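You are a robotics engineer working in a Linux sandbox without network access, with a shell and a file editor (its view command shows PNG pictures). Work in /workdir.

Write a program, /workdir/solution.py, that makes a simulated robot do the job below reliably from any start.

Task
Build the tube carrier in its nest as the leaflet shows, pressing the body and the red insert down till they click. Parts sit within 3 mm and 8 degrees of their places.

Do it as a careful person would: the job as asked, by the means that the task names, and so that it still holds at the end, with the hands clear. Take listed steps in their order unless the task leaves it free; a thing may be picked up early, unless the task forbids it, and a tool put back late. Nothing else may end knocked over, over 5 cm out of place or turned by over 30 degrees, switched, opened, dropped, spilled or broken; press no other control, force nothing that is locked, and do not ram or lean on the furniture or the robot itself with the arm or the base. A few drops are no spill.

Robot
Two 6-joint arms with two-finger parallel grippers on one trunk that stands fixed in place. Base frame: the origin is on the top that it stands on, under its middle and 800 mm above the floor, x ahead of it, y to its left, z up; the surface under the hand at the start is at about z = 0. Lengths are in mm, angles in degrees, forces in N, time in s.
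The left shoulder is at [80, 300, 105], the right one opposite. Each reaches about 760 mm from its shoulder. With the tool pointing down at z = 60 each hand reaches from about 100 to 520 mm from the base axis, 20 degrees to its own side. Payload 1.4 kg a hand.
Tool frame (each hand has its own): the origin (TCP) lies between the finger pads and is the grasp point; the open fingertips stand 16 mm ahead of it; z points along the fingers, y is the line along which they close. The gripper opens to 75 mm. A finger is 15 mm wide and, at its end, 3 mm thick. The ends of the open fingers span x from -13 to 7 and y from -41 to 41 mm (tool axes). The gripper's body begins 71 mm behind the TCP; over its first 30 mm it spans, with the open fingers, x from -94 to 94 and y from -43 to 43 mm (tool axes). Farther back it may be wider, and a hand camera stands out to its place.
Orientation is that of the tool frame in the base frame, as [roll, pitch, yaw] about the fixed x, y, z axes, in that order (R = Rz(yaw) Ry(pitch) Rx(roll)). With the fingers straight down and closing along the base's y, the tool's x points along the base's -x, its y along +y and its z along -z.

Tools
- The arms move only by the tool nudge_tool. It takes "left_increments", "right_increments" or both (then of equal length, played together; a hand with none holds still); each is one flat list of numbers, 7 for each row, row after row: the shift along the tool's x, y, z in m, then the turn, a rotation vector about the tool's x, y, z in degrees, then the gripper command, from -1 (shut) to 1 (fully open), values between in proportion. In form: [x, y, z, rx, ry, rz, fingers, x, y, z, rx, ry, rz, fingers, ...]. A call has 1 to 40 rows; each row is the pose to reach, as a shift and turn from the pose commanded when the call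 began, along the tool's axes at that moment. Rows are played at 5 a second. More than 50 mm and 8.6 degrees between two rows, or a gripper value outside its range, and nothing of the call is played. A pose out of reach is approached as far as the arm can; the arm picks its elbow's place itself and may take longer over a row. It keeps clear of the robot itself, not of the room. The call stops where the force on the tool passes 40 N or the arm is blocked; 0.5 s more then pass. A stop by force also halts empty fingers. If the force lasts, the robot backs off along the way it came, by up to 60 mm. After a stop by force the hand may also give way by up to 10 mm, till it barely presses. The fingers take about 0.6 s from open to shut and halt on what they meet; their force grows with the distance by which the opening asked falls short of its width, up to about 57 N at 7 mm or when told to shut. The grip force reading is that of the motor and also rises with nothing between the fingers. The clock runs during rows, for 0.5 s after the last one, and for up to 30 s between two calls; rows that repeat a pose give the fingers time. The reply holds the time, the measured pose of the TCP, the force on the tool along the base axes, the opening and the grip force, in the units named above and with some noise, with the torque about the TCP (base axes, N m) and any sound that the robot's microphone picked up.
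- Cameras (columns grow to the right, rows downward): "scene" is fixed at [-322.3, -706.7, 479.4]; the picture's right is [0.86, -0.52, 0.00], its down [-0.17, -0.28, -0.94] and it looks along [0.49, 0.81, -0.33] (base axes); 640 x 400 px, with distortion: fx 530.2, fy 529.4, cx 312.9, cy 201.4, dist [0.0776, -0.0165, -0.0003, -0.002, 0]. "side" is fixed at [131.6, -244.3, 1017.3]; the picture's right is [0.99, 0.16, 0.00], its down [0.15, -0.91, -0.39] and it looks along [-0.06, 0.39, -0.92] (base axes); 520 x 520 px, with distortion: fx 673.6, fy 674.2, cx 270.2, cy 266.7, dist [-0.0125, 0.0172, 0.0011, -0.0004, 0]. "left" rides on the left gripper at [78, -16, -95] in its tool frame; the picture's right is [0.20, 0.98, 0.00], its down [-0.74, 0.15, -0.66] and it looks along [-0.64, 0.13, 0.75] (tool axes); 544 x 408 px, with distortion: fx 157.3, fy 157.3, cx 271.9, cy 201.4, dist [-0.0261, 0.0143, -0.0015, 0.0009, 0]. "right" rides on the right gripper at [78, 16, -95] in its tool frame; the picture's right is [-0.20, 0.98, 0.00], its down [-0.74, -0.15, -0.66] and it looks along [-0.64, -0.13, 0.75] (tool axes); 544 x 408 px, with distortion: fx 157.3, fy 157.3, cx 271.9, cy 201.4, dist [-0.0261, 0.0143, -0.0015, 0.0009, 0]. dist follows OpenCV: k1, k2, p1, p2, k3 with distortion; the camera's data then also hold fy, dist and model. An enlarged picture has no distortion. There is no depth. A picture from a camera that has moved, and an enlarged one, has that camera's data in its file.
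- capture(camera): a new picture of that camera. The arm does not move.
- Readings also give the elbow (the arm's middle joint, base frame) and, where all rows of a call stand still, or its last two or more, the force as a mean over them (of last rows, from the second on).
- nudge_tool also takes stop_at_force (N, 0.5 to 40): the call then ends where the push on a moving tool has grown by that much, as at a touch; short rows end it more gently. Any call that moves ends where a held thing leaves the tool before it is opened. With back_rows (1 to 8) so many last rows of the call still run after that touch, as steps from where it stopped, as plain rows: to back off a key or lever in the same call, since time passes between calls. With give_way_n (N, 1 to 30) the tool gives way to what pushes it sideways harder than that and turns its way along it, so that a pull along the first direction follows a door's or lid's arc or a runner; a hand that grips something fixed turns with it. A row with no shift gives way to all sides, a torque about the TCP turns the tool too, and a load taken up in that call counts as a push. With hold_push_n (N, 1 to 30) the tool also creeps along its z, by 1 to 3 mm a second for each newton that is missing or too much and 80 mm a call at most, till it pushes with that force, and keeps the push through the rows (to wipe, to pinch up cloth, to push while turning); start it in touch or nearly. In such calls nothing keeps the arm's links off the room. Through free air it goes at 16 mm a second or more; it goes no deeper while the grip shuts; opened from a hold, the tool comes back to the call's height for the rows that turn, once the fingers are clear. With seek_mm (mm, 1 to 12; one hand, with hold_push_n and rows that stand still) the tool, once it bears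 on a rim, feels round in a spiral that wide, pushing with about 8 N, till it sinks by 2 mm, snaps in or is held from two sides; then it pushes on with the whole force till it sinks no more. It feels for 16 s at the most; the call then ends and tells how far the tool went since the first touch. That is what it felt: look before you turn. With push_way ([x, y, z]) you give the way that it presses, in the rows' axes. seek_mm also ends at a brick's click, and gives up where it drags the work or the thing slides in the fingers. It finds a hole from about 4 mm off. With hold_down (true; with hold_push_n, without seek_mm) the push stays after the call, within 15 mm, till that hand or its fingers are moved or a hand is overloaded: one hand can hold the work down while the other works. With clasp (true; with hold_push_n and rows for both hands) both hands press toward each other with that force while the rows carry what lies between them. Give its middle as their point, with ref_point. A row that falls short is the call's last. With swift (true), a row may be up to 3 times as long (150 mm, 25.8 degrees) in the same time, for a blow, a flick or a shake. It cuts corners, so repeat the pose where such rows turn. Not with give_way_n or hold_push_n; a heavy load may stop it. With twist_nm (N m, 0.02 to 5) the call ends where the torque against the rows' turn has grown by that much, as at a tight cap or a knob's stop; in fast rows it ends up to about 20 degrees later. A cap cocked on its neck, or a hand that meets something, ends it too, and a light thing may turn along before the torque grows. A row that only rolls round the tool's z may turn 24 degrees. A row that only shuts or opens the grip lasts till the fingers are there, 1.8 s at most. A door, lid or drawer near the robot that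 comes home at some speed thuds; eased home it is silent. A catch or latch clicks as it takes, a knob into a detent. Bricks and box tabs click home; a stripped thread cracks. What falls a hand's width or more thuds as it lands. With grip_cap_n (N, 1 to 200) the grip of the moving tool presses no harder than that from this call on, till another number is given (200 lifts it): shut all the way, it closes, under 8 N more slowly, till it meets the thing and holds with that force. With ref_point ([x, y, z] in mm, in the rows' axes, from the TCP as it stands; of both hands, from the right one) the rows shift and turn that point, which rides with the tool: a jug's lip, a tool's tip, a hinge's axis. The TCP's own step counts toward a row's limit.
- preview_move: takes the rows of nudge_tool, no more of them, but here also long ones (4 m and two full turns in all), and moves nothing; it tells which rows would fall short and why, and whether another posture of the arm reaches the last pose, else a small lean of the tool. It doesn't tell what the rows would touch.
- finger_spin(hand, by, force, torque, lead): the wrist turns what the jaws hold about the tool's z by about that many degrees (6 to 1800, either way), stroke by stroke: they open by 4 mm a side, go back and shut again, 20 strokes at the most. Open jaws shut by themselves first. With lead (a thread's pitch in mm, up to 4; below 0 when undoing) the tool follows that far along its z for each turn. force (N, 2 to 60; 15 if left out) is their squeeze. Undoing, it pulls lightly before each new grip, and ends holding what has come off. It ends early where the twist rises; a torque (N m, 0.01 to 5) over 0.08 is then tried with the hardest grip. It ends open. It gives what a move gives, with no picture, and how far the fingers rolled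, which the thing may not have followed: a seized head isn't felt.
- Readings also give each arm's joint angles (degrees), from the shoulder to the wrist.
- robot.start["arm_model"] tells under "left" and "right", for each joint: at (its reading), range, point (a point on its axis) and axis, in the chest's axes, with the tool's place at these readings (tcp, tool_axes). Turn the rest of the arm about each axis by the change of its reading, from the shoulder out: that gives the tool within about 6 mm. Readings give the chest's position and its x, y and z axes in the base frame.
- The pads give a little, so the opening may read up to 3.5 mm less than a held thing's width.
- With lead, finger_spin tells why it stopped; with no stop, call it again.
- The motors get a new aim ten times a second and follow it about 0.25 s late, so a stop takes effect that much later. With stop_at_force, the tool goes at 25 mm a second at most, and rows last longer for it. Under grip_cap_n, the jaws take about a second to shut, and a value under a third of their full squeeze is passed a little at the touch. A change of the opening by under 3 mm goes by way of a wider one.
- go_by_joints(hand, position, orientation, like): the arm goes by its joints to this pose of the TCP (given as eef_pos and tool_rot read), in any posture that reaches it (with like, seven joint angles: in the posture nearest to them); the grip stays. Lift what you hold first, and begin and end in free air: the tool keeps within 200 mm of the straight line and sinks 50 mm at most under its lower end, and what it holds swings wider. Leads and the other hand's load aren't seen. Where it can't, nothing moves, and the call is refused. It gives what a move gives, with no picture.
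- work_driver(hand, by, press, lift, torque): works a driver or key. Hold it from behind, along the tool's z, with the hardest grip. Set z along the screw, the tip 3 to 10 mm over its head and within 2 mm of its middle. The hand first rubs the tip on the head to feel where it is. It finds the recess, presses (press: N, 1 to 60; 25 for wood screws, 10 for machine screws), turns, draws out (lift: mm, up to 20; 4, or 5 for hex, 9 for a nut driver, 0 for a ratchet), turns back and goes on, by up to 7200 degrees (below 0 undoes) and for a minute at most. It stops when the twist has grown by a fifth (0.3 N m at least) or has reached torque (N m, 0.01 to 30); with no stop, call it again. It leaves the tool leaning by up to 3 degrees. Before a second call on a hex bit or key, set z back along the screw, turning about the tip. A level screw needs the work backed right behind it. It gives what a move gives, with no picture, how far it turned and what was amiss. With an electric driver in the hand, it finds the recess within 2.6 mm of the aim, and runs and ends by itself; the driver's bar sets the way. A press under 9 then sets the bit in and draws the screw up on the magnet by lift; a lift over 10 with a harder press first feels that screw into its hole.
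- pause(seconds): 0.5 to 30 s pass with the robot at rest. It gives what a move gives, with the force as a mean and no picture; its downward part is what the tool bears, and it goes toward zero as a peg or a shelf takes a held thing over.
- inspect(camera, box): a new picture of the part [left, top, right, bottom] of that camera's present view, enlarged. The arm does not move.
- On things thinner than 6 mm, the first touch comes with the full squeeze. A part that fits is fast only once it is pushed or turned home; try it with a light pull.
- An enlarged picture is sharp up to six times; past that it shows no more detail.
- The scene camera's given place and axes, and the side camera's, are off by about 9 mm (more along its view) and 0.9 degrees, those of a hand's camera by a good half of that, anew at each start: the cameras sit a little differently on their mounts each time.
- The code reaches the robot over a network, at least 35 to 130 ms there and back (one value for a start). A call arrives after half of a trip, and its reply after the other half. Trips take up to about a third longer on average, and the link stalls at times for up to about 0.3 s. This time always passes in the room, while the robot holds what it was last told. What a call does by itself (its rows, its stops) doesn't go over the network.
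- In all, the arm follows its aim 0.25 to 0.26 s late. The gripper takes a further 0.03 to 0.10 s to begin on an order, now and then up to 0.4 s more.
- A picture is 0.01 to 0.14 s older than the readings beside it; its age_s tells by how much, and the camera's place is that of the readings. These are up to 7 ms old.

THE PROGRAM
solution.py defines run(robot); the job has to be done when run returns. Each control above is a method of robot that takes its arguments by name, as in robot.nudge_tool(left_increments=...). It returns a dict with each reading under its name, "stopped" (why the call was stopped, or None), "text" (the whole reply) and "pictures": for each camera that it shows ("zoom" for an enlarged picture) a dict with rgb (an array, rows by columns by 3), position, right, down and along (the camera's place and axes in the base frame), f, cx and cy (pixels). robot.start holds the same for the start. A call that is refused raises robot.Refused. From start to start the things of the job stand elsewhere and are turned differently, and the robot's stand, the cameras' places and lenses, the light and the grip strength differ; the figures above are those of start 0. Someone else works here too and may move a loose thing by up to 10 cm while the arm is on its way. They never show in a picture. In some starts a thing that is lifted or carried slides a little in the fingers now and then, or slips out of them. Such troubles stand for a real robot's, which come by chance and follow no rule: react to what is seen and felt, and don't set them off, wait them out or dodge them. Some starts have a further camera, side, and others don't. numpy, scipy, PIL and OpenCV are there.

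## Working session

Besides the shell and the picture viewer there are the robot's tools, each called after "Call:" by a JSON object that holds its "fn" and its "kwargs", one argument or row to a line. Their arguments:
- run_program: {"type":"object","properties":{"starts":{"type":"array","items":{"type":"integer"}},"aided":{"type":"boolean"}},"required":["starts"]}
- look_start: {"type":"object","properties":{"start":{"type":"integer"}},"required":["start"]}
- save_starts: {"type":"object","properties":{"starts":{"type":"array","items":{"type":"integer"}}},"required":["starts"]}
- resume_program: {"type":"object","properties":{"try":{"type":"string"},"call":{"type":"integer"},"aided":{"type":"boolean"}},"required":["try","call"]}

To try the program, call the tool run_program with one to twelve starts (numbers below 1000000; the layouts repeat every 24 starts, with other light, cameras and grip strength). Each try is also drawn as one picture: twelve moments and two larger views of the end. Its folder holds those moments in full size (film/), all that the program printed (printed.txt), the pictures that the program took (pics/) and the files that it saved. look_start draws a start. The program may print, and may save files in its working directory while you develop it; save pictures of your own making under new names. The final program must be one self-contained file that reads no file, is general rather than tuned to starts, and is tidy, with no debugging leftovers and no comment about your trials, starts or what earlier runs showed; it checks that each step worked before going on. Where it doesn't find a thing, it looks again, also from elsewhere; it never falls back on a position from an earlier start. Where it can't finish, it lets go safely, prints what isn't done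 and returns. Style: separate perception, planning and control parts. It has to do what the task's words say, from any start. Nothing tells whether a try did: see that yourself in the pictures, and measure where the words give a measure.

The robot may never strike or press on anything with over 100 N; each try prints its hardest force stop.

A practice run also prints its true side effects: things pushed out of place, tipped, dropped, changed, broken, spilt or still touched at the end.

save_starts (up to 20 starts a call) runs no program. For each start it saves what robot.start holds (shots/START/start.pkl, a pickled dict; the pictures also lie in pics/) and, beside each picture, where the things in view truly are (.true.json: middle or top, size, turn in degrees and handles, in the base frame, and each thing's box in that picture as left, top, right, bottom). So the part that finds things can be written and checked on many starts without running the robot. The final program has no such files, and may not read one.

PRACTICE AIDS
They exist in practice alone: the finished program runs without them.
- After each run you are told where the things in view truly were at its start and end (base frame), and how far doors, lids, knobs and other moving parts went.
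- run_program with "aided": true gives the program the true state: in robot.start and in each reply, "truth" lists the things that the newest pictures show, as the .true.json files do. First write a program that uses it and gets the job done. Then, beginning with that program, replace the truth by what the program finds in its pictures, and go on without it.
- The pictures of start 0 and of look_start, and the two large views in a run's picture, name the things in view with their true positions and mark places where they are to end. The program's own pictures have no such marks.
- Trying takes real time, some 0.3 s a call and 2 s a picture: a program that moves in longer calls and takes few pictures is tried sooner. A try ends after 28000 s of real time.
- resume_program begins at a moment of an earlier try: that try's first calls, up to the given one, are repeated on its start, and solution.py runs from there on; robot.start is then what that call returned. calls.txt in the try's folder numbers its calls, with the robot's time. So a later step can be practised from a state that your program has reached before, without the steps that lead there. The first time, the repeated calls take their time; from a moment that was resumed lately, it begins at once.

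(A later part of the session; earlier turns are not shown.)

View /workdir/dev/sheet_scene_0.png

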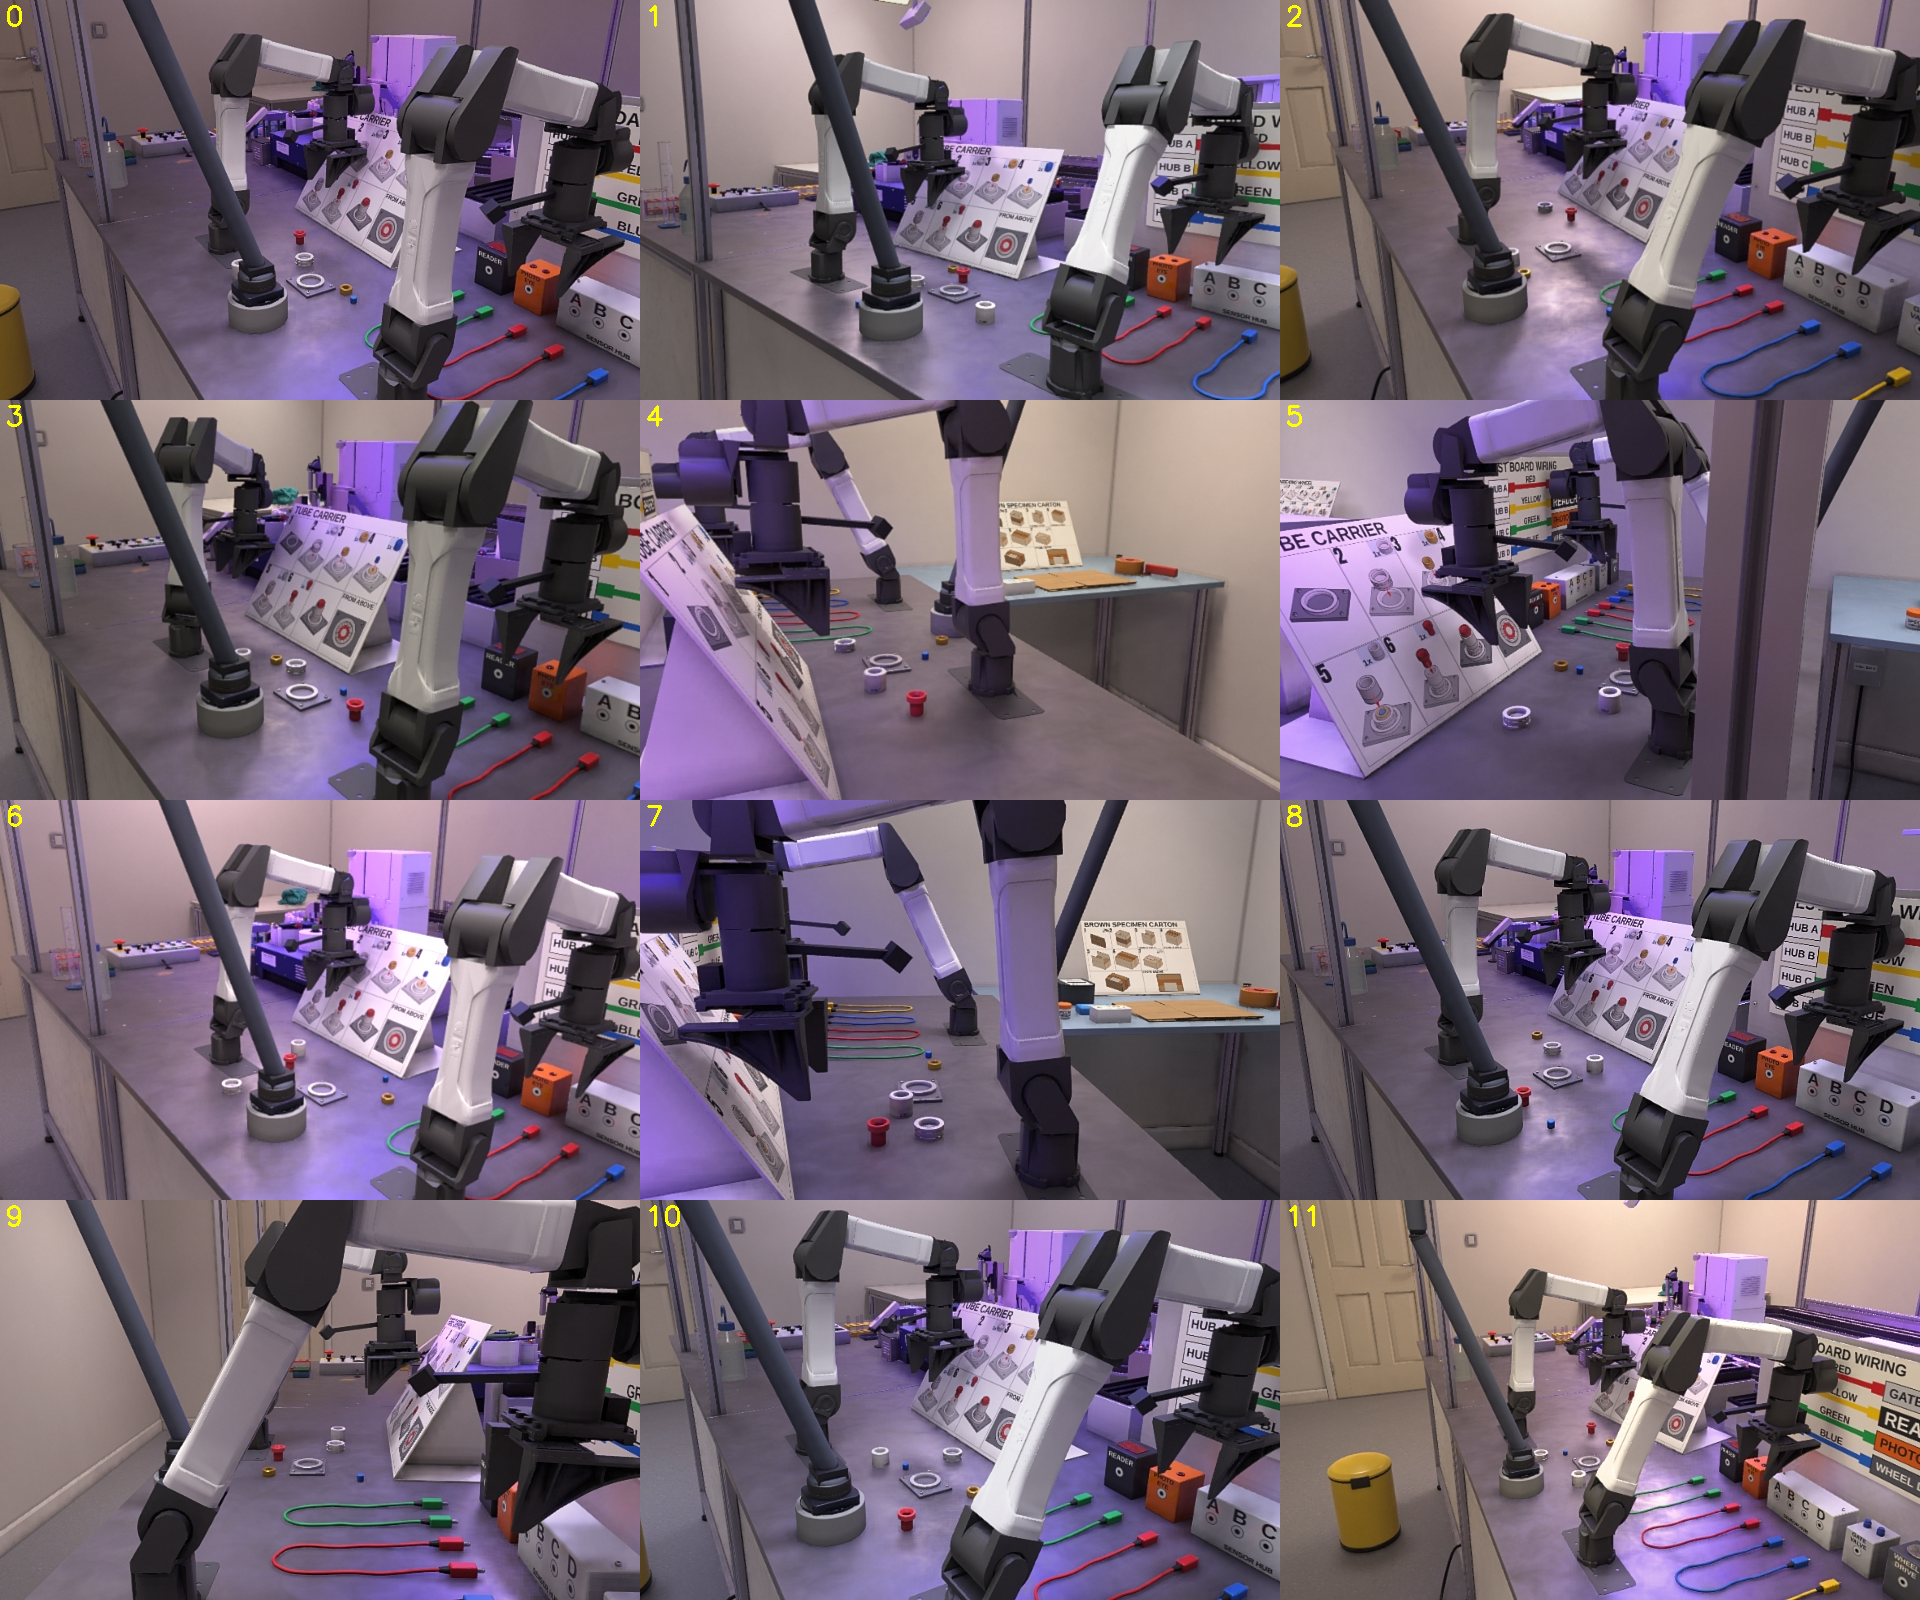

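```bash
cd /workdir; python3 -c "
import pickle, numpy as np, cv2
for cam in ['side']:
  for k in range(2):
    ims=[]
    for s in range(k*12,k*12+12):
        d=pickle.load(open(f'shots/{s}/start.pkl','rb'))
        im=cv2.resize(d['pictures'][cam]['rgb'],(480,480))[:,:,::-1].copy()
        cv2.putText(im,str(s),(5,25),0,0.9,(0,255,255),2)
        ims.append(im)
    cv2.imwrite(f'dev/sheet_{cam}_{k}.png',np.vstack([np.hstack(ims[i*4:i*4+4]) for i in range(3)]))
"
```

```text
(no output)
```

View /workdir/dev/sheet_side_0.png

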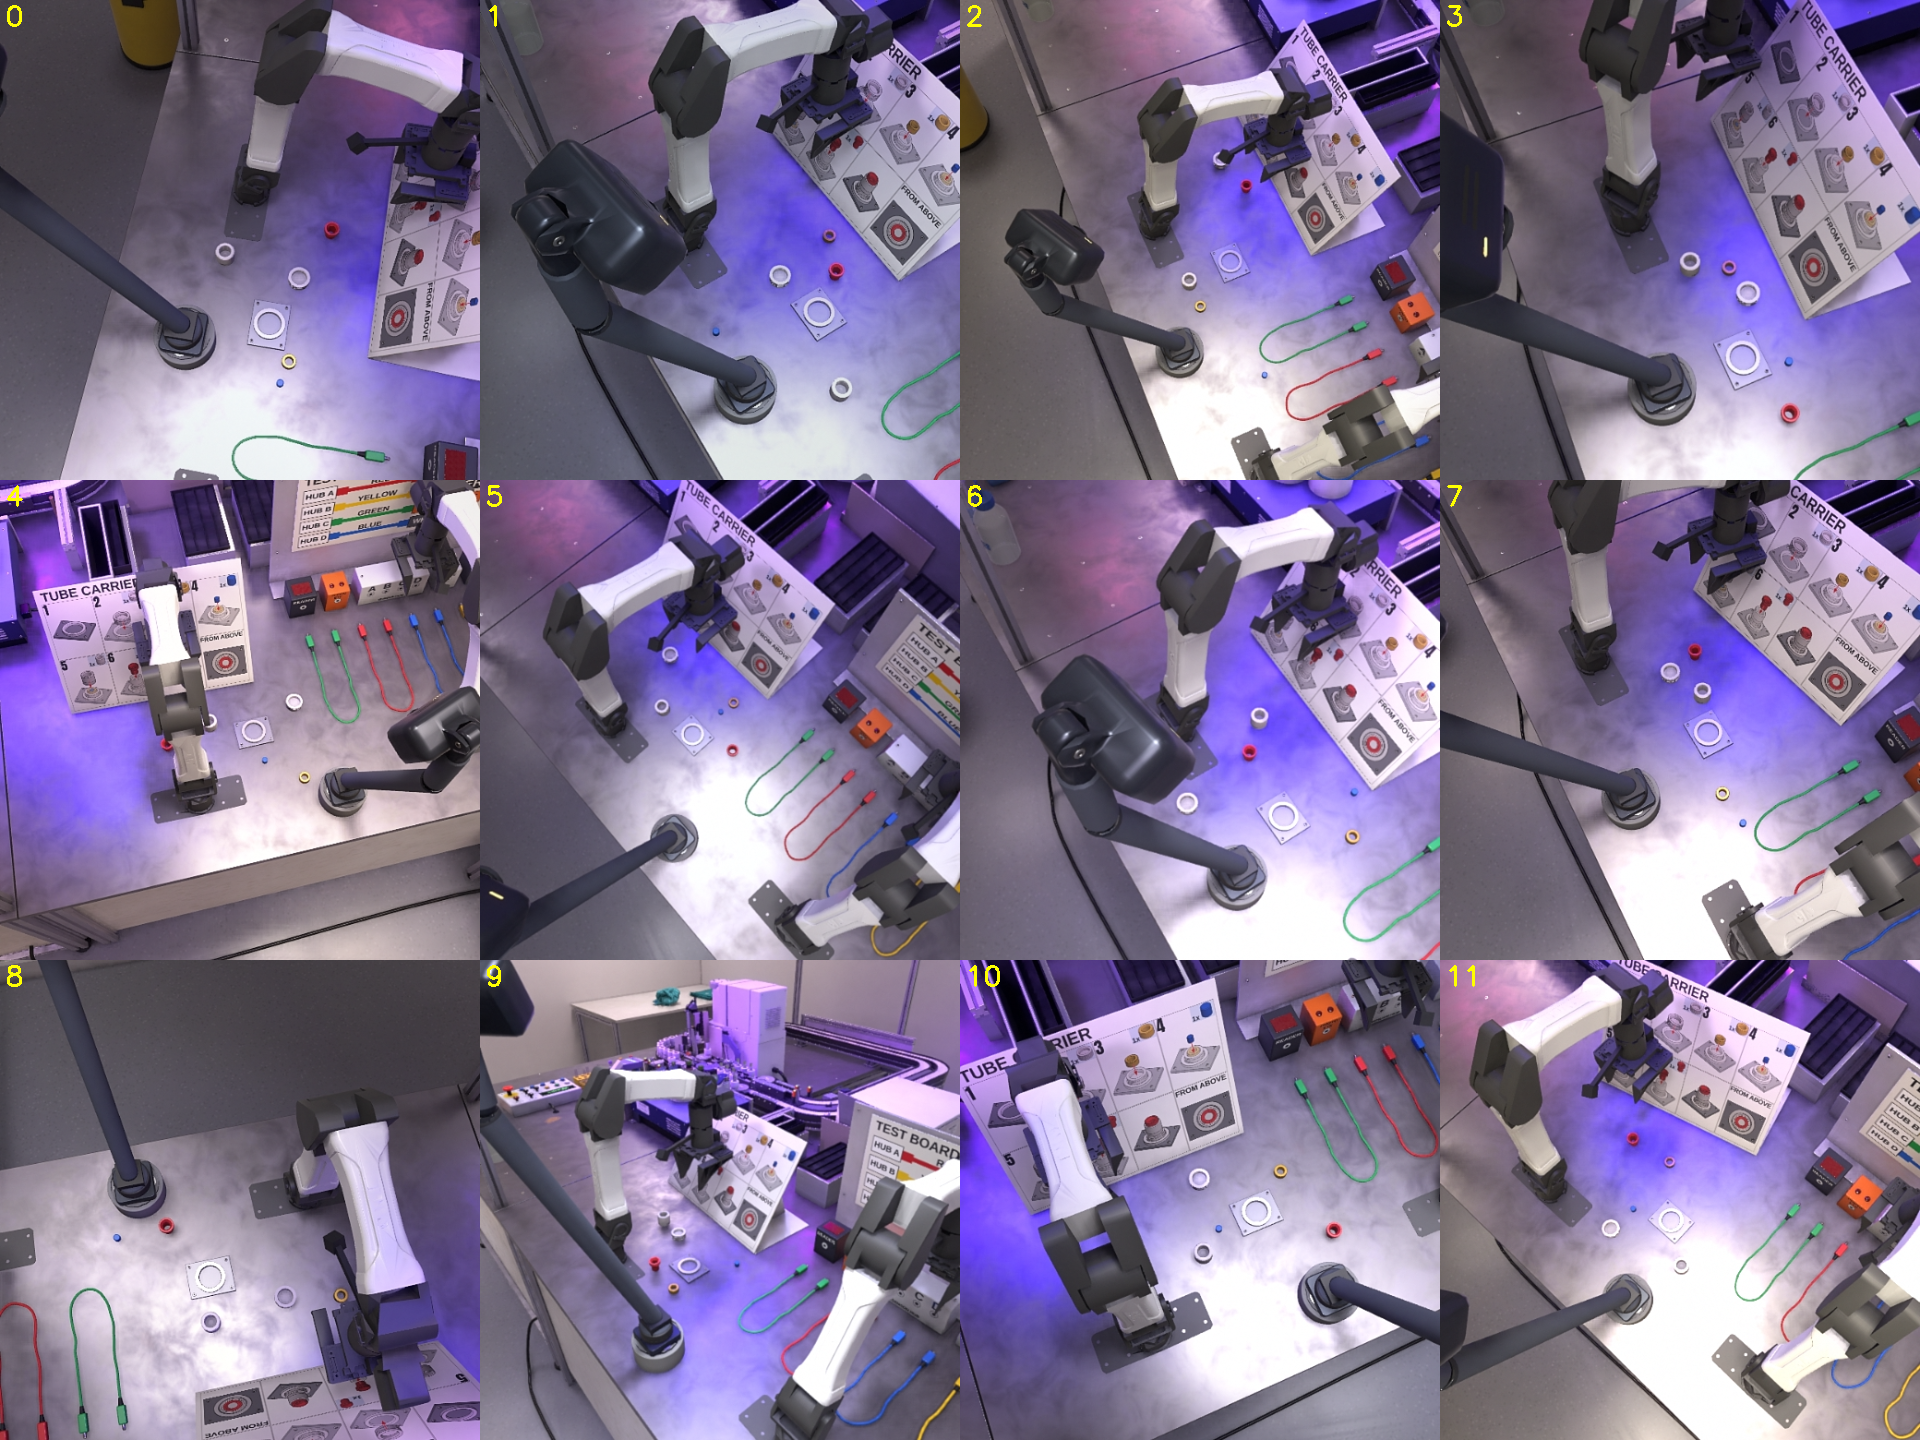

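```bash
cd /workdir; cat > solution.py <<'EOF'
import numpy as np, cv2
from scipy.spatial.transform import Rotation as Rot

def run(robot):
    s = robot.start
    print([a for a in dir(robot) if not a.startswith('_')])
    for t in s['truth']:
        print(t)
    # turn left arm away to the left to clear the view on the leaflet
    r = robot.go_by_joints(hand='left', position=[150, 520, 200], orientation=[180, 0, -120])
    print(r['text'])
    r = robot.capture(camera='side')
    print(r['text'])
    print(r.keys())
    print(r['truth'])
    for t in r['truth']:
        if 'box' in t and 'plug' not in t['name'] and 'lead' not in t['name']:
            b = t['box']
            if 'leaflet' in t['name']:
                box = [max(0,b[0]), max(0,b[1]), min(519,b[2]), min(519,b[3])]
            else:
                cx, cy = (b[0]+b[2])//2, (b[1]+b[3])//2
                box = [cx-40, cy-40, cx+40, cy+40]
            z = robot.inspect(camera='side', box=box)
            print(t['name'], box, z['text'], {k:(v if k!='rgb' else v.shape) for k,v in z['pictures']['zoom'].items()})
    r = robot.capture(camera='scene')
    for t in r['truth']:
        if 'box' in t and 'plug' not in t['name'] and 'lead' not in t['name']:
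            b = t['box']
            if 'leaflet' in t['name']:
                box = [max(0,b[0]), max(0,b[1]), min(639,b[2]), min(399,b[3])]
            else:
                cx, cy = (b[0]+b[2])//2, (b[1]+b[3])//2
                box = [cx-50, cy-32, cx+50, cy+32]
            z = robot.inspect(camera='scene', box=box)
            print(t['name'], box, {k:(v if k!='rgb' else v.shape) for k,v in z['pictures']['zoom'].items()})
EOF
```

```text
(no output)
```

Call:
{"fn": "run_program", "kwargs": {
  "starts": [4],
  "aided": true
}}

```text
start 4: the program crashed; ended at 0 s after 1 calls; force stops 0; side effects: none; picture: runs/003_start4/film.png
truly, at the start (base frame, mm): ribbed carrier foot middle [231.0, 44.0, 9.0], turned 74.0 degrees; brass ballast ring middle [53.0, 68.0, 6.0], turned 151.0 degrees; blue chip capsule middle [111.0, 142.0, 6.0], turned -144.0 degrees; numbered carrier body middle [222.0, 241.0, 15.0], turned 166.0 degrees; red funnel insert middle [190.0, 342.0, 14.0], turned -19.0 degrees; carrier leaflet middle [408.0, 328.0, 133.0], turned -92.0 degrees; blue plug middle [377.0, -293.0, 7.0], turned -90.0 degrees; red plug middle [377.0, -227.0, 7.0], turned -90.0 degrees; red plug middle [377.0, -163.0, 7.0], turned -90.0 degrees; red lead middle [250.0, -195.0, 3.0]; green plug middle [377.0, -97.0, 7.0], turned -90.0 degrees; green plug middle [377.0, -33.0, 7.0], turned -90.0 degrees; green lead middle [250.0, -65.0, 3.0]
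truly, at the end (base frame, mm): ribbed carrier foot middle [231.0, 44.0, 9.0], turned 74.0 degrees; brass ballast ring middle [53.0, 68.0, 6.0], turned 151.0 degrees; blue chip capsule middle [111.0, 142.0, 6.0], turned -144.0 degrees; numbered carrier body middle [222.0, 241.0, 15.0], turned 166.0 degrees; red funnel insert middle [190.0, 342.0, 14.0], turned -19.0 degrees; carrier leaflet middle [408.0, 328.0, 133.0], turned -92.0 degrees; blue plug middle [377.0, -293.0, 7.0], turned -90.0 degrees; red plug middle [377.0, -227.0, 7.0], turned -90.0 degrees; red plug middle [377.0, -163.0, 7.0], turned -90.0 degrees; red lead middle [250.0, -195.0, 3.0]; green plug middle [377.0, -97.0, 7.0], turned -90.0 degrees; green plug middle [377.0, -33.0, 7.0], turned -90.0 degrees; green lead middle [250.0, -65.0, 3.0]
sed', 'start']
{'name': 'ribbed carrier foot', 'centre': [231.0, 44.0, 9.0], 'size': [37.0, 37.0, 17.0], 'yaw': 74.0, 'tilt': 0, 'foot_top_z': [0.0, 17.0]}
{'name': 'brass ballast ring', 'centre': [53.0, 68.0, 6.0], 'size': [24.0, 24.0, 12.0], 'yaw': 151.0, 'tilt': 0, 'foot_top_z': [0.0, 12.0]}
{'name': 'blue chip capsule', 'centre': [111.0, 142.0, 6.0], 'size': [12.0, 12.0, 12.0], 'yaw': -144.0, 'tilt': 0, 'foot_top_z': [0.0, 12.0]}
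{'name': 'numbered carrier body', 'centre': [222.0, 241.0, 15.0], 'size': [33.0, 33.0, 29.0], 'yaw': 166.0, 'tilt': 0, 'foot_top_z': [0.0, 29.0]}
{'name': 'red funnel insert', 'centre': [190.0, 342.0, 14.0], 'size': [27.0, 27.0, 28.0], 'yaw': -19.0, 'tilt': 0, 'foot_top_z': [0.0, 28.0]}
{'name': 'carrier leaflet', 'centre': [408.0, 328.0, 133.0], 'size': [420.0, 193.0, 265.0], 'yaw': -92.0, 'tilt': 0, 'foot_top_z': [0.0, 265.0]}
{'name': 'blue plug', 'centre': [377.0, -293.0, 7.0], 'size': [14.0, 14.0, 52.0], 'yaw': -90.0, 'tilt': 90, 'foot_top_z': [0.0, 14.0]}
{'name': 'red plug', 'centre': [377.0, -227.0, 7.0], 'size': [14.0, 14.0, 52.0], 'yaw': -90.0, 'tilt': 90, 'foot_top_z': [0.0, 14.0]}
{'name': 'red plug', 'centre': [377.0, -163.0, 7.0], 'size': [14.0, 14.0, 52.0], 'yaw': -90.0, 'tilt': 90, 'foot_top_z': [0.0, 14.0]}
{'name': 'red lead', 'centre': [250.0, -195.0, 3.0], 'corners': [[167.0, -216.0, 2.0], [353.0, -227.0, 7.0], [353.0, -163.0, 7.0], [170.0, -170.0, 2.0]], 'top_z': 7.0}
{'name': 'green plug', 'centre': [377.0, -97.0, 7.0], 'size': [14.0, 14.0, 52.0], 'yaw': -90.0, 'tilt': 90, 'foot_top_z': [0.0, 14.0]}
{'name': 'green plug', 'centre': [377.0, -33.0, 7.0], 'size': [14.0, 14.0, 52.0], 'yaw': -90.0, 'tilt': 90, 'foot_top_z': [0.0, 14.0]}
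{'name': 'green lead', 'centre': [250.0, -65.0, 3.0], 'corners': [[170.0, -89.0, 2.0], [353.0, -97.0, 7.0], [353.0, -33.0, 7.0], [169.0, -46.0, 2.0]], 'top_z': 7.0}
Traceback (most recent call last):
  File "solution.py", line 10, in run
    r = robot.go_by_joints(hand='left', position=[150, 520, 200], orientation=[180, 0, -120])
Refused: it found no way there; nothing moved
```

```bash
cd /workdir; ls runs runs/003_start4; cat runs/003_start4/calls.txt; head -c 600 runs/003_start4/printed.txt
cat > dev/kin.py <<'EOF'
import numpy as np
from scipy.spatial.transform import Rotation as Rot

def rot(axis, deg):
    return Rot.from_rotvec(np.asarray(axis, float) * np.radians(deg)).as_matrix()

def rpy(a):
    return Rot.from_euler('xyz', a, degrees=True).as_matrix()

class Kin:
    def __init__(self, model, chest):
        keep = [i for i, a in enumerate(model['axis']) if np.linalg.norm(a) > 0.5]
        self.keep = keep
        self.at = np.array(model['at'])[keep]
        self.range = np.array(model['range'])[keep]
        self.point = np.array(model['point'])[keep] + chest
        ax = np.array(model['axis'])[keep]
        self.axis = ax / np.linalg.norm(ax, axis=1)[:, None]
        self.tcp = np.array(model['tcp']) + chest
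        u, _, vt = np.linalg.svd(np.array(model['tool_axes']).T)
        self.R = u @ vt

    def fk(self, q, full=False):
        R = np.eye(3); t = np.zeros(3); pts = []; axs = []
        for i in range(6):
            pts.append(R @ self.point[i] + t); axs.append(R @ self.axis[i])
            Ri = rot(self.axis[i], q[i] - self.at[i])
            t = R @ (self.point[i] - Ri @ self.point[i]) + t
            R = R @ Ri
        p = R @ self.tcp + t
        if full:
            return p, R @ self.R, np.array(pts), np.array(axs)
        return p, R @ self.R

    def ik(self, p, R, q0):
        q = np.array(q0, float)
        for _ in range(60):
            pc, Rc, pts, axs = self.fk(q, True)
            e = np.r_[p - pc, 200 * Rot.from_matrix(R @ Rc.T).as_rotvec()]
            if np.linalg.norm(e) < 0.05:
                break
            J = np.vstack([np.cross(axs, pc - pts).T, 200 * axs.T])
            d = np.degrees(np.linalg.solve(J.T @ J + 25 * np.eye(6), J.T @ e))
            d *= min(1, 25 / max(np.abs(d).max(), 1e-9))
            q = np.clip(q + d, self.range[:, 0], self.range[:, 1])
        return q, np.linalg.norm(e)
EOF
python3 - <<'EOF'
import sys; sys.path.insert(0,'/workdir/dev')
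from kin import *
import pickle
np.set_printoptions(precision=1, suppress=True, linewidth=200)
d=pickle.load(open('/workdir/shots/0/start.pkl','rb'))
K=Kin(d['arm_model']['left'],np.array(d['chest position']))
print(K.fk(K.at), rpy(d['left_tool_rot']))
for s in [3,13,16,20]:
    e=pickle.load(open(f'/workdir/shots/{s}/start.pkl','rb'))
    q=np.array(e['left_joint angles'])[K.keep]
    p,R=K.fk(q); print(q,p,e['left_eef_pos'],Rot.from_matrix(R).as_euler('xyz',degrees=True),e['left_tool_rot'])
def down(h): return rot([0,0,1],h)@np.diag([-1,1,-1.])
for p in [(150,520,200),(170,50,20),(0,138,10),(53,68,10),(146,-111,10),(59,-134,10),(152,-128,10),(77,151,10),(148,182,10),(167,502,10),(314,7,10)]:
    h0=np.degrees(np.arctan2(p[1]-300,p[0]-60))
    for dh in [0,45,90,-45,-90]:
        q0=K.at.copy(); q0[0]=-h0; q0[5]=-dh
        q,e=K.ik(np.array(p,float),down(h0+dh),q0)
        print(p,round(h0),dh,q,round(e,1))
EOF
```

```text
runs:
003_start4

runs/003_start4:
film
film.png
pics
printed.txt
solution.py
['Refused', 'start']
{'name': 'ribbed carrier foot', 'centre': [231.0, 44.0, 9.0], 'size': [37.0, 37.0, 17.0], 'yaw': 74.0, 'tilt': 0, 'foot_top_z': [0.0, 17.0]}
{'name': 'brass ballast ring', 'centre': [53.0, 68.0, 6.0], 'size': [24.0, 24.0, 12.0], 'yaw': 151.0, 'tilt': 0, 'foot_top_z': [0.0, 12.0]}
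{'name': 'blue chip capsule', 'centre': [111.0, 142.0, 6.0], 'size': [12.0, 12.0, 12.0], 'yaw': -144.0, 'tilt': 0, 'foot_top_z': [0.0, 12.0]}
{'name': 'numbered carrier body', 'centre': [222.0, 241.0, 15.0], 'size': [33.0, 33.0, 29.0], 'yaw': 166.0, 'tilt': 0, 'foot_top_z': [0.0, 29.0]}
{'name': '(array([305.9, 296.8, 127.2]), array([[-1., -0., -0.],
       [-0.,  1., -0.],
       [ 0., -0., -1.]])) [[-1. -0. -0.]
 [ 0.  1. -0.]
 [ 0. -0. -1.]]
[-36.1   1.  104.8  74.5  90.4 -36. ] [238.  463.1 120.1] [238.0, 463.4, 120.3] [ 179.8   -0.5 -179.9] [179.8, -0.4, -179.9]
[-15.3   4.1  99.5  77.6  89.7 -15.2] [292.3 374.6 129.6] [292.1, 375.0, 129.7] [-179.4   -1.1 -179.9] [-179.4, -1.0, -179.9]
[-79.1   1.  105.6  73.4  90.3 -78.7] [ 67.6 571.4 116.4] [67.8, 571.4, 116.3] [ 179.9   -0.3 -179.6] [180.0, -0.3, -179.6]
[11.3  4.4 99.9 76.6 89.7 11.2] [299.1 242.7 126.3] [298.8, 242.9, 126.2] [-179.9   -0.9  179.9] [-179.9, -1.0, -180.0]
(150, 520, 200) 68 0 [-67.8   4.4  82.5  88.   90.   -0. ] 28.0
(150, 520, 200) 68 45 [-74.4   2.   85.1  88.   90.   38.4] 27.0
(150, 520, 200) 68 90 [-78.2  -4.3  91.2  88.   90.   79.5] 27.6
(150, 520, 200) 68 -45 [-61.2   2.   85.1  88.   90.  -38.4] 27.0
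(150, 520, 200) 68 -90 [-57.3  -4.3  91.2  88.   90.  -79.6] 27.6
(170, 50, 20) -66 0 [ 66.3  14.4 112.8  52.8  90.    0. ] 0.0
(170, 50, 20) -66 45 [ 60.4  12.1 115.7  52.2  90.   39.2] 0.0
(170, 50, 20) -66 90 [ 57.1   6.1 122.8  51.1  90.   80.9] 0.0
(170, 50, 20) -66 -45 [ 72.1  12.1 115.7  52.2  90.  -39.2] 0.0
(170, 50, 20) -66 -90 [ 69.5 -24.8 148.1  56.8  89.7 118. ] 554.8
(0, 138, 10) -110 0 [110.3  -5.8 137.3  48.5  90.    0. ] 0.0
(0, 138, 10) -110 45 [101.7  -8.2 139.4  48.9  90.   36.4] 0.0
(0, 138, 10) -110 90 [ 96.1 -15.1 144.6  50.5  90.   75.8] 0.0
(0, 138, 10) -110 -45 [119.   -8.2 139.4  48.9  90.  -36.3] 0.0
(0, 138, 10) -110 -90 [115.2 -59.4 160.7  78.5  89.7 118. ] 560.3
(53, 68, 10) -92 0 [ 91.8   7.1 124.3  48.7  90.    0. ] 0.0
(53, 68, 10) -92 45 [ 85.    4.8 126.8  48.4  90.   38.3] 0.0
(53, 68, 10) -92 90 [ 81.   -1.4 133.2  48.2  90.   79.3] 0.0
(53, 68, 10) -92 -45 [ 98.5   4.8 126.8  48.4  90.  -38.3] 0.0
(53, 68, 10) -92 -90 [ 95.5 -36.7 155.7  61.   89.7 118. ] 556.7
(146, -111, 10) -78 0 [78.2 47.3 64.2 68.5 90.   0. ] 0.0
(146, -111, 10) -78 45 [74.3 44.1 69.8 66.1 90.  41.1] 0.0
(146, -111, 10) -78 90 [72.2 36.9 81.9 61.1 90.  84. ] 0.0
(146, -111, 10) -78 -45 [ 82.1  44.1  69.8  66.1  90.  -41.1] 0.0
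(146, -111, 10) -78 -90 [ 80.3  10.9 119.7  49.5  89.8 118. ] 550.8
(59, -134, 10) -90 0 [90.1 51.4 56.7 71.9 90.   0. ] 0.0
(59, -134, 10) -90 45 [86.3 47.9 63.1 69.  90.  41.2] 0.0
(59, -134, 10) -90 90 [84.4 40.2 76.5 63.3 90.  84.2] 0.0
(59, -134, 10) -90 -45 [ 94.   47.9  63.1  69.   90.  -41.2] 0.0
(59, -134, 10) -90 -90 [ 92.2  13.7 116.2  50.2  89.8 118. ] 550.6
(152, -128, 10) -78 0 [77.9 52.7 54.5 72.9 90.   0. ] 0.0
(152, -128, 10) -78 45 [74.1 49.  61.1 69.9 90.  41.2] 0.0
(152, -128, 10) -78 90 [72.2 41.1 75.  64.  90.  84.3] 0.0
(152, -128, 10) -78 -45 [ 81.7  49.   61.1  69.9  90.  -41.2] 0.0
(152, -128, 10) -78 -90 [ 79.9  14.5 115.2  50.4  89.8 118. ] 550.5
(77, 151, 10) -83 0 [ 83.5 -11.2 141.7  49.5  90.    0. ] 0.0
(77, 151, 10) -83 45 [ 73.8 -13.7 143.7  50.1  90.   35.3] 0.0
(77, 151, 10) -83 90 [ 67.2 -21.1 148.4  52.6  90.   73.7] 0.0
(77, 151, 10) -83 -45 [ 93.3 -13.7 143.6  50.1  90.  -35.2] 0.0
(77, 151, 10) -83 -90 [ 88.4 -68.9 161.4  87.2  89.7 118. ] 560.5
(148, 182, 10) -53 0 [ 53.3 -11.9 142.3  49.6  90.    0. ] 0.0
(148, 182, 10) -53 45 [ 43.4 -14.5 144.2  50.3  90.   35.1] 0.0
(148, 182, 10) -53 90 [ 36.7 -21.8 148.9  52.9  90.   73.4] 0.0
(148, 182, 10) -53 -45 [ 63.2 -14.4 144.2  50.3  90.  -35.1] 0.0
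(148, 182, 10) -53 -90 [ 56.3 -68.7 161.2  87.6  88.7 118. ] 553.2
(167, 502, 10) 62 0 [-62.1   6.3 125.1  48.6  90.   -0. ] 0.0
(167, 502, 10) 62 45 [-68.9   4.  127.6  48.3  90.   38.1] 0.0
(167, 502, 10) 62 90 [-73.   -2.1 133.9  48.2  90.   79.1] 0.0
(167, 502, 10) 62 -45 [-55.3   4.  127.6  48.3  90.  -38.2] 0.0
(167, 502, 10) 62 -90 [-58.3 -37.9 156.1  61.8  89.7 118. ] 556.8
(314, 7, 10) -49 0 [49.1 39.1 78.3 62.6 90.   0. ] 0.0
(314, 7, 10) -49 45 [44.8 36.4 82.8 60.8 90.  40.8] 0.0
(314, 7, 10) -49 90 [42.6 30.  93.  57.  90.  83.5] 0.0
(314, 7, 10) -49 -45 [ 53.3  36.4  82.7  60.8  90.  -40.8] 0.0
(314, 7, 10) -49 -90 [ 51.4   4.2 127.4  48.4  89.7 118. ] 551.4cat: runs/003_start4/calls.txt: No such file or directory
```

```bash
cd /workdir; cat > dev/lib0.py <<'EOF'
import pickle
np.set_printoptions(precision=2, suppress=True, linewidth=200)
LOG = []
class Rec:
    def __init__(self, robot):
        self.robot = robot; self.start = robot.start; self.Refused = robot.Refused
        LOG.append(('start', {}, robot.start))
    def __getattr__(self, name):
        def f(**kw):
            r = getattr(self.robot, name)(**kw)
            LOG.append((name, kw, r))
            return r
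        return f
def dump():
    pickle.dump(LOG, open('log.pkl', 'wb'))

def down(h, tilt=0.0):
    return rot([0, 0, 1], h) @ rot([0, 1, 0], -tilt) @ np.diag([-1, 1, -1.])

class Arm:
    def __init__(self, robot, side):
        self.robot = robot; self.side = side
        s = robot.start
        self.kin = Kin(s['arm_model'][side], np.array(s['chest position']))
        self.read(s)
        self.cp, self.cR = self.p.copy(), self.R.copy()
        self.grip = 1.0
    def read(self, r):
        self.last = r
        self.p = np.array(r[self.side + '_eef_pos']); self.R = rpy(r[self.side + '_tool_rot'])
        self.q = np.array(r[self.side + '_joint angles'])[self.kin.keep]
        self.F = np.array(r[self.side + '_wrist_force'])
        self.opening = r[self.side + '_opening']
    def solve(self, p, R):
        base = self.kin.point[0]
        h = np.degrees(np.arctan2(p[1] - base[1], p[0] - base[0]))
        hx = np.degrees(np.arctan2(-R[0, 1], R[1, 1]))
        q0 = np.array([h * self.kin.axis[0][2], 10, 110, 60, 90, ((hx - h + 180) % 360 - 180) * self.kin.axis[5][2]])
        return self.kin.ik(np.array(p, float), R, q0)
    def play(self, poses, **kw):
        for i in range(0, len(poses), 40):
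            rows = []
            for p, R, g in poses[i:i + 40]:
                rows += list(self.cR.T @ (p - self.cp) / 1000) + list(Rot.from_matrix(self.cR.T @ R).as_rotvec(degrees=True)) + [g]
            r = self.robot.nudge_tool(**{self.side + '_increments': [float(x) for x in rows]}, **kw)
            self.cp, self.cR, self.grip = p, R, g
            self.read(r)
        return r
    def line(self, p, R=None, g=None, step=30, hold=0, **kw):
        p = np.array(p, float); R = self.cR if R is None else R; g = self.grip if g is None else g
        rv = Rot.from_matrix(self.cR.T @ R).as_rotvec()
        n = max(1, int(np.ceil(max(np.linalg.norm(p - self.cp) / step, np.degrees(np.linalg.norm(rv)) / 7))))
        poses = [(self.cp + (p - self.cp) * k / n, self.cR @ Rot.from_rotvec(rv * k / n).as_matrix(), g) for k in range(1, n + 1)]
        return self.play(poses + [poses[-1]] * hold, **kw)
    def swing(self, p, R, g=None, hold=0):
        g = self.grip if g is None else g
        qa, _ = self.solve(self.cp, self.cR); qb, e = self.solve(p, R)
        assert e < 1, (p, qb, e)
        n = 1
        while True:
            poses = [(*self.kin.fk(qa + (qb - qa) * k / n), g) for k in range(n + 1)]
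            if all(np.linalg.norm(a[0] - b[0]) < 40 and np.degrees(Rot.from_matrix(a[1].T @ b[1]).magnitude()) < 7.5 for a, b in zip(poses, poses[1:])):
                break
            n += 1
        return self.play(poses[1:] + [poses[-1]] * hold)
    def show(self, tag=''):
        print(tag, 't', self.last['time'], 'cmd', self.cp, 'err', self.p - self.cp, 'rot', Rot.from_matrix(self.R @ self.cR.T).as_rotvec(degrees=True), 'F', self.F, 'op', self.opening, self.last['stopped'])
EOF
cat > dev/e1.py <<'EOF'
def run(robot):
    robot = Rec(robot)
    try:
        go(robot)
    finally:
        dump()
def go(robot):
    L = Arm(robot, 'left')
    r = L.swing([120, 520, 130], down(75)); L.show()
    print(r['text']); print(r.keys(), r['pictures'].keys())
    for cam in ['side', 'scene']:
        r = robot.capture(camera=cam)
        H, W = r['pictures'][cam]['rgb'].shape[:2]
        for t in r['truth']:
            if 'box' in t and 'plug' not in t['name'] and 'lead' not in t['name']:
                b = t['box']
                if 'leaflet' in t['name']:
                    box = [max(0,b[0]), max(0,b[1]), min(W-1,b[2]), min(H-1,b[3])]
                else:
                    cx, cy = (b[0]+b[2])//2, (b[1]+b[3])//2
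                    box = [cx-25, cy-25, cx+25, cy+25]
                z = robot.inspect(camera=cam, box=box)
                print(t['name'], box, {k:(v if k!='rgb' else v.shape) for k,v in z['pictures']['zoom'].items()})
    print(z['text'])
    L.swing([200, 200, 120], down(-35)); L.show()
    print(robot.preview_move(left_increments=[0,0,0,0,0,0,1]))
    r = robot.inspect(camera='left', box=[136, 0, 408, 204])
    print({k:(v if k!='rgb' else v.shape) for k,v in r['pictures']['zoom'].items()})
    L.swing([190, 120, 100], down(-55)); L.show()
    r = robot.inspect(camera='left', box=[136, 0, 408, 204])
    r = robot.inspect(camera='left', box=[0, 0, 544, 408])
    print({k:(v if k!='rgb' else v.shape) for k,v in r['pictures']['zoom'].items()})
EOF
cat dev/kin.py dev/lib0.py dev/e1.py > solution.py
```

```text
(no output)
```

Call:
{"fn": "run_program", "kwargs": {
  "starts": [4],
  "aided": true
}}

```text
start 4: the program crashed; ended at 3 s after 3 calls; force stops 0; side effects: none; picture: runs/004_start4/film.png
truly, at the start (base frame, mm): ribbed carrier foot middle [231.0, 44.0, 9.0], turned 74.0 degrees; brass ballast ring middle [53.0, 68.0, 6.0], turned 151.0 degrees; blue chip capsule middle [111.0, 142.0, 6.0], turned -144.0 degrees; numbered carrier body middle [222.0, 241.0, 15.0], turned 166.0 degrees; red funnel insert middle [190.0, 342.0, 14.0], turned -19.0 degrees; carrier leaflet middle [408.0, 328.0, 133.0], turned -92.0 degrees; blue plug middle [377.0, -293.0, 7.0], turned -90.0 degrees; red plug middle [377.0, -227.0, 7.0], turned -90.0 degrees; red plug middle [377.0, -163.0, 7.0], turned -90.0 degrees; red lead middle [250.0, -195.0, 3.0]; green plug middle [377.0, -97.0, 7.0], turned -90.0 degrees; green plug middle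 [377.0, -33.0, 7.0], turned -90.0 degrees; green lead middle [250.0, -65.0, 3.0]
truly, at the end (base frame, mm): ribbed carrier foot middle [231.0, 44.0, 9.0], turned 74.0 degrees; brass ballast ring middle [53.0, 68.0, 6.0], turned 151.0 degrees; blue chip capsule middle [111.0, 142.0, 6.0], turned -144.0 degrees; numbered carrier body middle [222.0, 241.0, 15.0], turned 166.0 degrees; red funnel insert middle [190.0, 342.0, 14.0], turned -19.0 degrees; blue plug middle [377.0, -293.0, 7.0], turned -90.0 degrees; red plug middle [377.0, -227.0, 7.0], turned -90.0 degrees; red plug middle [377.0, -163.0, 7.0], turned -90.0 degrees; red lead middle [250.0, -195.0, 3.0]; green plug middle [377.0, -97.0, 7.0], turned -90.0 degrees; green plug middle [377.0, -33.0, 7.0], turned -90.0 degrees; green lead middle [250.0, -65.0, 3.0]; carrier leaflet middle [408.0, 328.0, 133.0], turned -92.0 degrees
 t 2.8 cmd [120. 520. 130.] err [-0.5  1.   0.3] rot [0.03 0.1  0.  ] F [-0.6  1.   1.1] op 75.1 None
time: 2.8
left_eef_pos: [119.5, 521.0, 130.3]
left_tool_rot: [179.9, 0.0, -105.0]
left_wrist_force: [-0.6, 1.0, 1.1]
left_moment: [-0.03, -0.01, 0.01]
left_opening: 75.1
left_grip_force: 0.0
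left_joint angles: [-74.9, 0.1, 0.0, 103.3, 76.6, 90.1, 0.1]
left_elbow: [66.0, 319.3, 368.9]
right_eef_pos: [396.5, -296.3, 119.1]
right_tool_rot: [179.7, -2.1, -179.9]
right_wrist_force: [0.3, 0.5, 0.5]
right_moment: [-0.05, 0.01, 0.04]
right_opening: 75.1
right_grip_force: 0.0
right_joint angles: [0.4, 26.5, 0.0, 73.6, 82.0, 89.7, 0.4]
right_elbow: [199.3, -297.8, 340.6]
left joints allow a turn about the tool's z of: [120.0, -120.0]
chest position: [-0.1, 0.3, 104.9]
chest axes: [[1.0, 0.0, 0.0], [0.0, 1.0, 0.0], [0.0, 0.0, 1.0]]
dict_keys(['stopped', 'text', 'time', 'left_eef_pos', 'left_tool_rot', 'left_wrist_force', 'left_moment', 'left_opening', 'left_grip_force', 'left_joint angles', 'left_elbow', 'right_eef_pos', 'right_tool_rot', 'right_wrist_force', 'right_moment', 'right_opening', 'right_grip_force', 'right_joint angles', 'right_elbow', "left joints allow a turn about the tool's z of", 'chest position', 'chest axes', 'truth', 'pictures']) dict_keys([])
Traceback (most recent call last):
  File "solution.py", line 117, in run
    go(robot)
    ~~^^^^^^^
  File "solution.py", line 137, in go
    print(z['text'])
          ^
UnboundLocalError: cannot access local variable 'z' where it is not associated with a value
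```

```bash
cd /workdir; cat >> dev/lib0.py <<'EOF'
import cv2
def project(pic, P):
    P = np.atleast_2d(np.array(P, float)) - pic['position']
    x = P @ pic['right'] / (P @ pic['along']); y = P @ pic['down'] / (P @ pic['along'])
    d = pic.get('dist')
    if d is not None:
        r2 = x * x + y * y; k = 1 + d[0] * r2 + d[1] * r2 * r2
        x, y = x * k + 2 * d[2] * x * y + d[3] * (r2 + 2 * x * x), y * k + d[2] * (r2 + 2 * y * y) + 2 * d[3] * x * y
    return np.stack([pic['f'] * x + pic['cx'], pic.get('fy', pic['f']) * y + pic['cy']], -1)
EOF
cat > dev/e1.py <<'EOF'
def run(robot):
    robot = Rec(robot)
    try:
        go(robot)
    finally:
        dump()
def go(robot):
    L = Arm(robot, 'left')
    r = L.swing([120, 520, 130], down(75)); L.show()
    for cam in ['side', 'scene']:
        r = robot.capture(camera=cam)
        pic = r['pictures'][cam]
        H, W = pic['rgb'].shape[:2]
        for t in r['truth']:
            if 'plug' not in t['name'] and 'lead' not in t['name']:
                cx, cy = project(pic, t['centre'])[0].astype(int)
                h = 125 if 'leaflet' in t['name'] else 28
                box = [int(v) for v in [max(0,cx-h), max(0,cy-h), min(W-1,cx+h), min(H-1,cy+h)]]
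                if box[2] - box[0] < 10: continue
                z = robot.inspect(camera=cam, box=box)
                print(t['name'], box, {k:(v if k!='rgb' else v.shape) for k,v in z['pictures']['zoom'].items()})
    L.swing([200, 200, 120], down(-35)); L.show()
    print(robot.preview_move(left_increments=[0,0,0,0,0,0,1])['text'])
    r = robot.inspect(camera='left', box=[136, 0, 408, 204])
    print({k:(v if k!='rgb' else v.shape) for k,v in r['pictures']['zoom'].items()})
    L.swing([190, 120, 100], down(-55)); L.show()
    r = robot.inspect(camera='left', box=[136, 0, 408, 204])
    r = robot.inspect(camera='left', box=[0, 0, 544, 408])
    print({k:(v if k!='rgb' else v.shape) for k,v in r['pictures']['zoom'].items()})
    r = robot.capture(camera='left')
    print({k:(v if k!='rgb' else v.shape) for k,v in r['pictures']['left'].items()})
EOF
cat dev/kin.py dev/lib0.py dev/e1.py > solution.py
```

```text
(no output)
```

Call:
{"fn": "run_program", "kwargs": {
  "starts": [4],
  "aided": true
}}

```text
start 4: the program ran to its end; ended at 9 s after 22 calls; force stops 0; side effects: none; picture: runs/005_start4/film.png
truly, at the start (base frame, mm): ribbed carrier foot middle [231.0, 44.0, 9.0], turned 74.0 degrees; brass ballast ring middle [53.0, 68.0, 6.0], turned 151.0 degrees; blue chip capsule middle [111.0, 142.0, 6.0], turned -144.0 degrees; numbered carrier body middle [222.0, 241.0, 15.0], turned 166.0 degrees; red funnel insert middle [190.0, 342.0, 14.0], turned -19.0 degrees; carrier leaflet middle [408.0, 328.0, 133.0], turned -92.0 degrees; blue plug middle [377.0, -293.0, 7.0], turned -90.0 degrees; red plug middle [377.0, -227.0, 7.0], turned -90.0 degrees; red plug middle [377.0, -163.0, 7.0], turned -90.0 degrees; red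 lead middle [250.0, -195.0, 3.0]; green plug middle [377.0, -97.0, 7.0], turned -90.0 degrees; green plug middle [377.0, -33.0, 7.0], turned -90.0 degrees; green lead middle [250.0, -65.0, 3.0]
truly, at the end (base frame, mm): ribbed carrier foot middle [231.0, 44.0, 9.0], turned 74.0 degrees; brass ballast ring middle [53.0, 68.0, 6.0], turned 151.0 degrees; blue chip capsule middle [111.0, 142.0, 6.0], turned -144.0 degrees; numbered carrier body middle [222.0, 241.0, 15.0], turned 166.0 degrees; red funnel insert middle [190.0, 342.0, 14.0], turned -19.0 degrees; blue plug middle [377.0, -293.0, 7.0], turned -90.0 degrees; red plug middle [377.0, -227.0, 7.0], turned -90.0 degrees; red plug middle [377.0, -163.0, 7.0], turned -90.0 degrees; green lead middle [250.0, -65.0, 3.0]; red lead middle [250.0, -195.0, 3.0]; green plug middle [377.0, -97.0, 7.0], turned -90.0 degrees; green plug middle [377.0, -33.0, 7.0], turned -90.0 degrees; carrier leaflet middle [408.0, 328.0, 133.0], turned -92.0 degrees
-0.92, -0.22]), 'f': 3762.2, 'cx': 969.1, 'cy': -139.1, 'age_s': 0.118, 'rgb': (397, 640, 3)}
brass ballast ring [290, 216, 346, 272] {'position': array([388.6, 964.1, 309.4]), 'right': array([-0.94,  0.34,  0.  ]), 'down': array([ 0.08,  0.21, -0.97]), 'along': array([-0.33, -0.92, -0.22]), 'f': 3756.8, 'cx': 283.7, 'cy': -103.9, 'age_s': 0.075, 'rgb': (397, 640, 3)}
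blue chip capsule [273, 232, 329, 288] {'position': array([388.6, 964.1, 309.4]), 'right': array([-0.94,  0.34,  0.  ]), 'down': array([ 0.08,  0.21, -0.97]), 'along': array([-0.33, -0.92, -0.22]), 'f': 3756.8, 'cx': 403.9, 'cy': -216.8, 'age_s': 0.088, 'rgb': (397, 640, 3)}
numbered carrier body [224, 256, 280, 312] {'position': array([388.6, 964.1, 309.4]), 'right': array([-0.94,  0.34,  0.  ]), 'down': array([ 0.08,  0.21, -0.97]), 'along': array([-0.33, -0.92, -0.22]), 'f': 3762.2, 'cx': 750.0, 'cy': -386.6, 'age_s': 0.112, 'rgb': (397, 640, 3)}
red funnel insert [265, 280, 321, 336] {'position': array([388.6, 964.1, 309.4]), 'right': array([-0.94,  0.34,  0.  ]), 'down': array([ 0.08,  0.21, -0.97]), 'along': array([-0.33, -0.92, -0.22]), 'f': 3778.6, 'cx': 461.2, 'cy': -559.5, 'age_s': 0.115, 'rgb': (397, 640, 3)}
carrier leaflet [0, 110, 232, 360] {'position': array([388.6, 964.1, 309.4]), 'right': array([-0.94,  0.34,  0.  ]), 'down': array([ 0.08,  0.21, -0.97]), 'along': array([-0.33, -0.92, -0.22]), 'f': 846.2, 'cx': 516.5, 'cy': 145.3, 'age_s': 0.129, 'rgb': (397, 640, 3)}
 t 7.6 cmd [200. 200. 120.] err [ 1.5 -0.6  1.7] rot [-0.16  0.11 -0.  ] F [ 1.2 -0.3  0. ] op 75.1 None
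every row is in reach
{'position': array([128.7, 230.3, 215.7]), 'right': array([ 0.39,  0.92, -0.01]), 'down': array([ 0.69, -0.29,  0.66]), 'along': array([ 0.6 , -0.26, -0.75]), 'f': 310.9, 'cx': 272.4, 'cy': 400.8, 'age_s': 0.033, 'rgb': (410, 544, 3)}
 t 8.9 cmd [189.97 120.04  99.99] err [-1.07  0.16 -1.69] rot [0.13 0.34 0.2 ] F [-0.5  0.8 -0.9] op 75.1 None
{'position': array([131. , 173.5, 192.5]), 'right': array([ 0.68,  0.73, -0.  ]), 'down': array([ 0.55, -0.52,  0.65]), 'along': array([ 0.48, -0.45, -0.76]), 'f': 157.4, 'cx': 272.7, 'cy': 201.2, 'age_s': 0.041, 'rgb': (410, 544, 3)}
{'position': array([131. , 173.5, 192.5]), 'right': array([ 0.68,  0.73, -0.  ]), 'down': array([ 0.55, -0.52,  0.65]), 'along': array([ 0.48, -0.45, -0.76]), 'f': 157.3, 'cx': 271.9, 'cy': 201.4, 'fy': 157.3, 'dist': array([-0.03,  0.01, -0.  ,  0.  ,  0.  ]), 'model': 'radial', 'age_s': 0.031, 'rgb': (408, 544, 3)}
```

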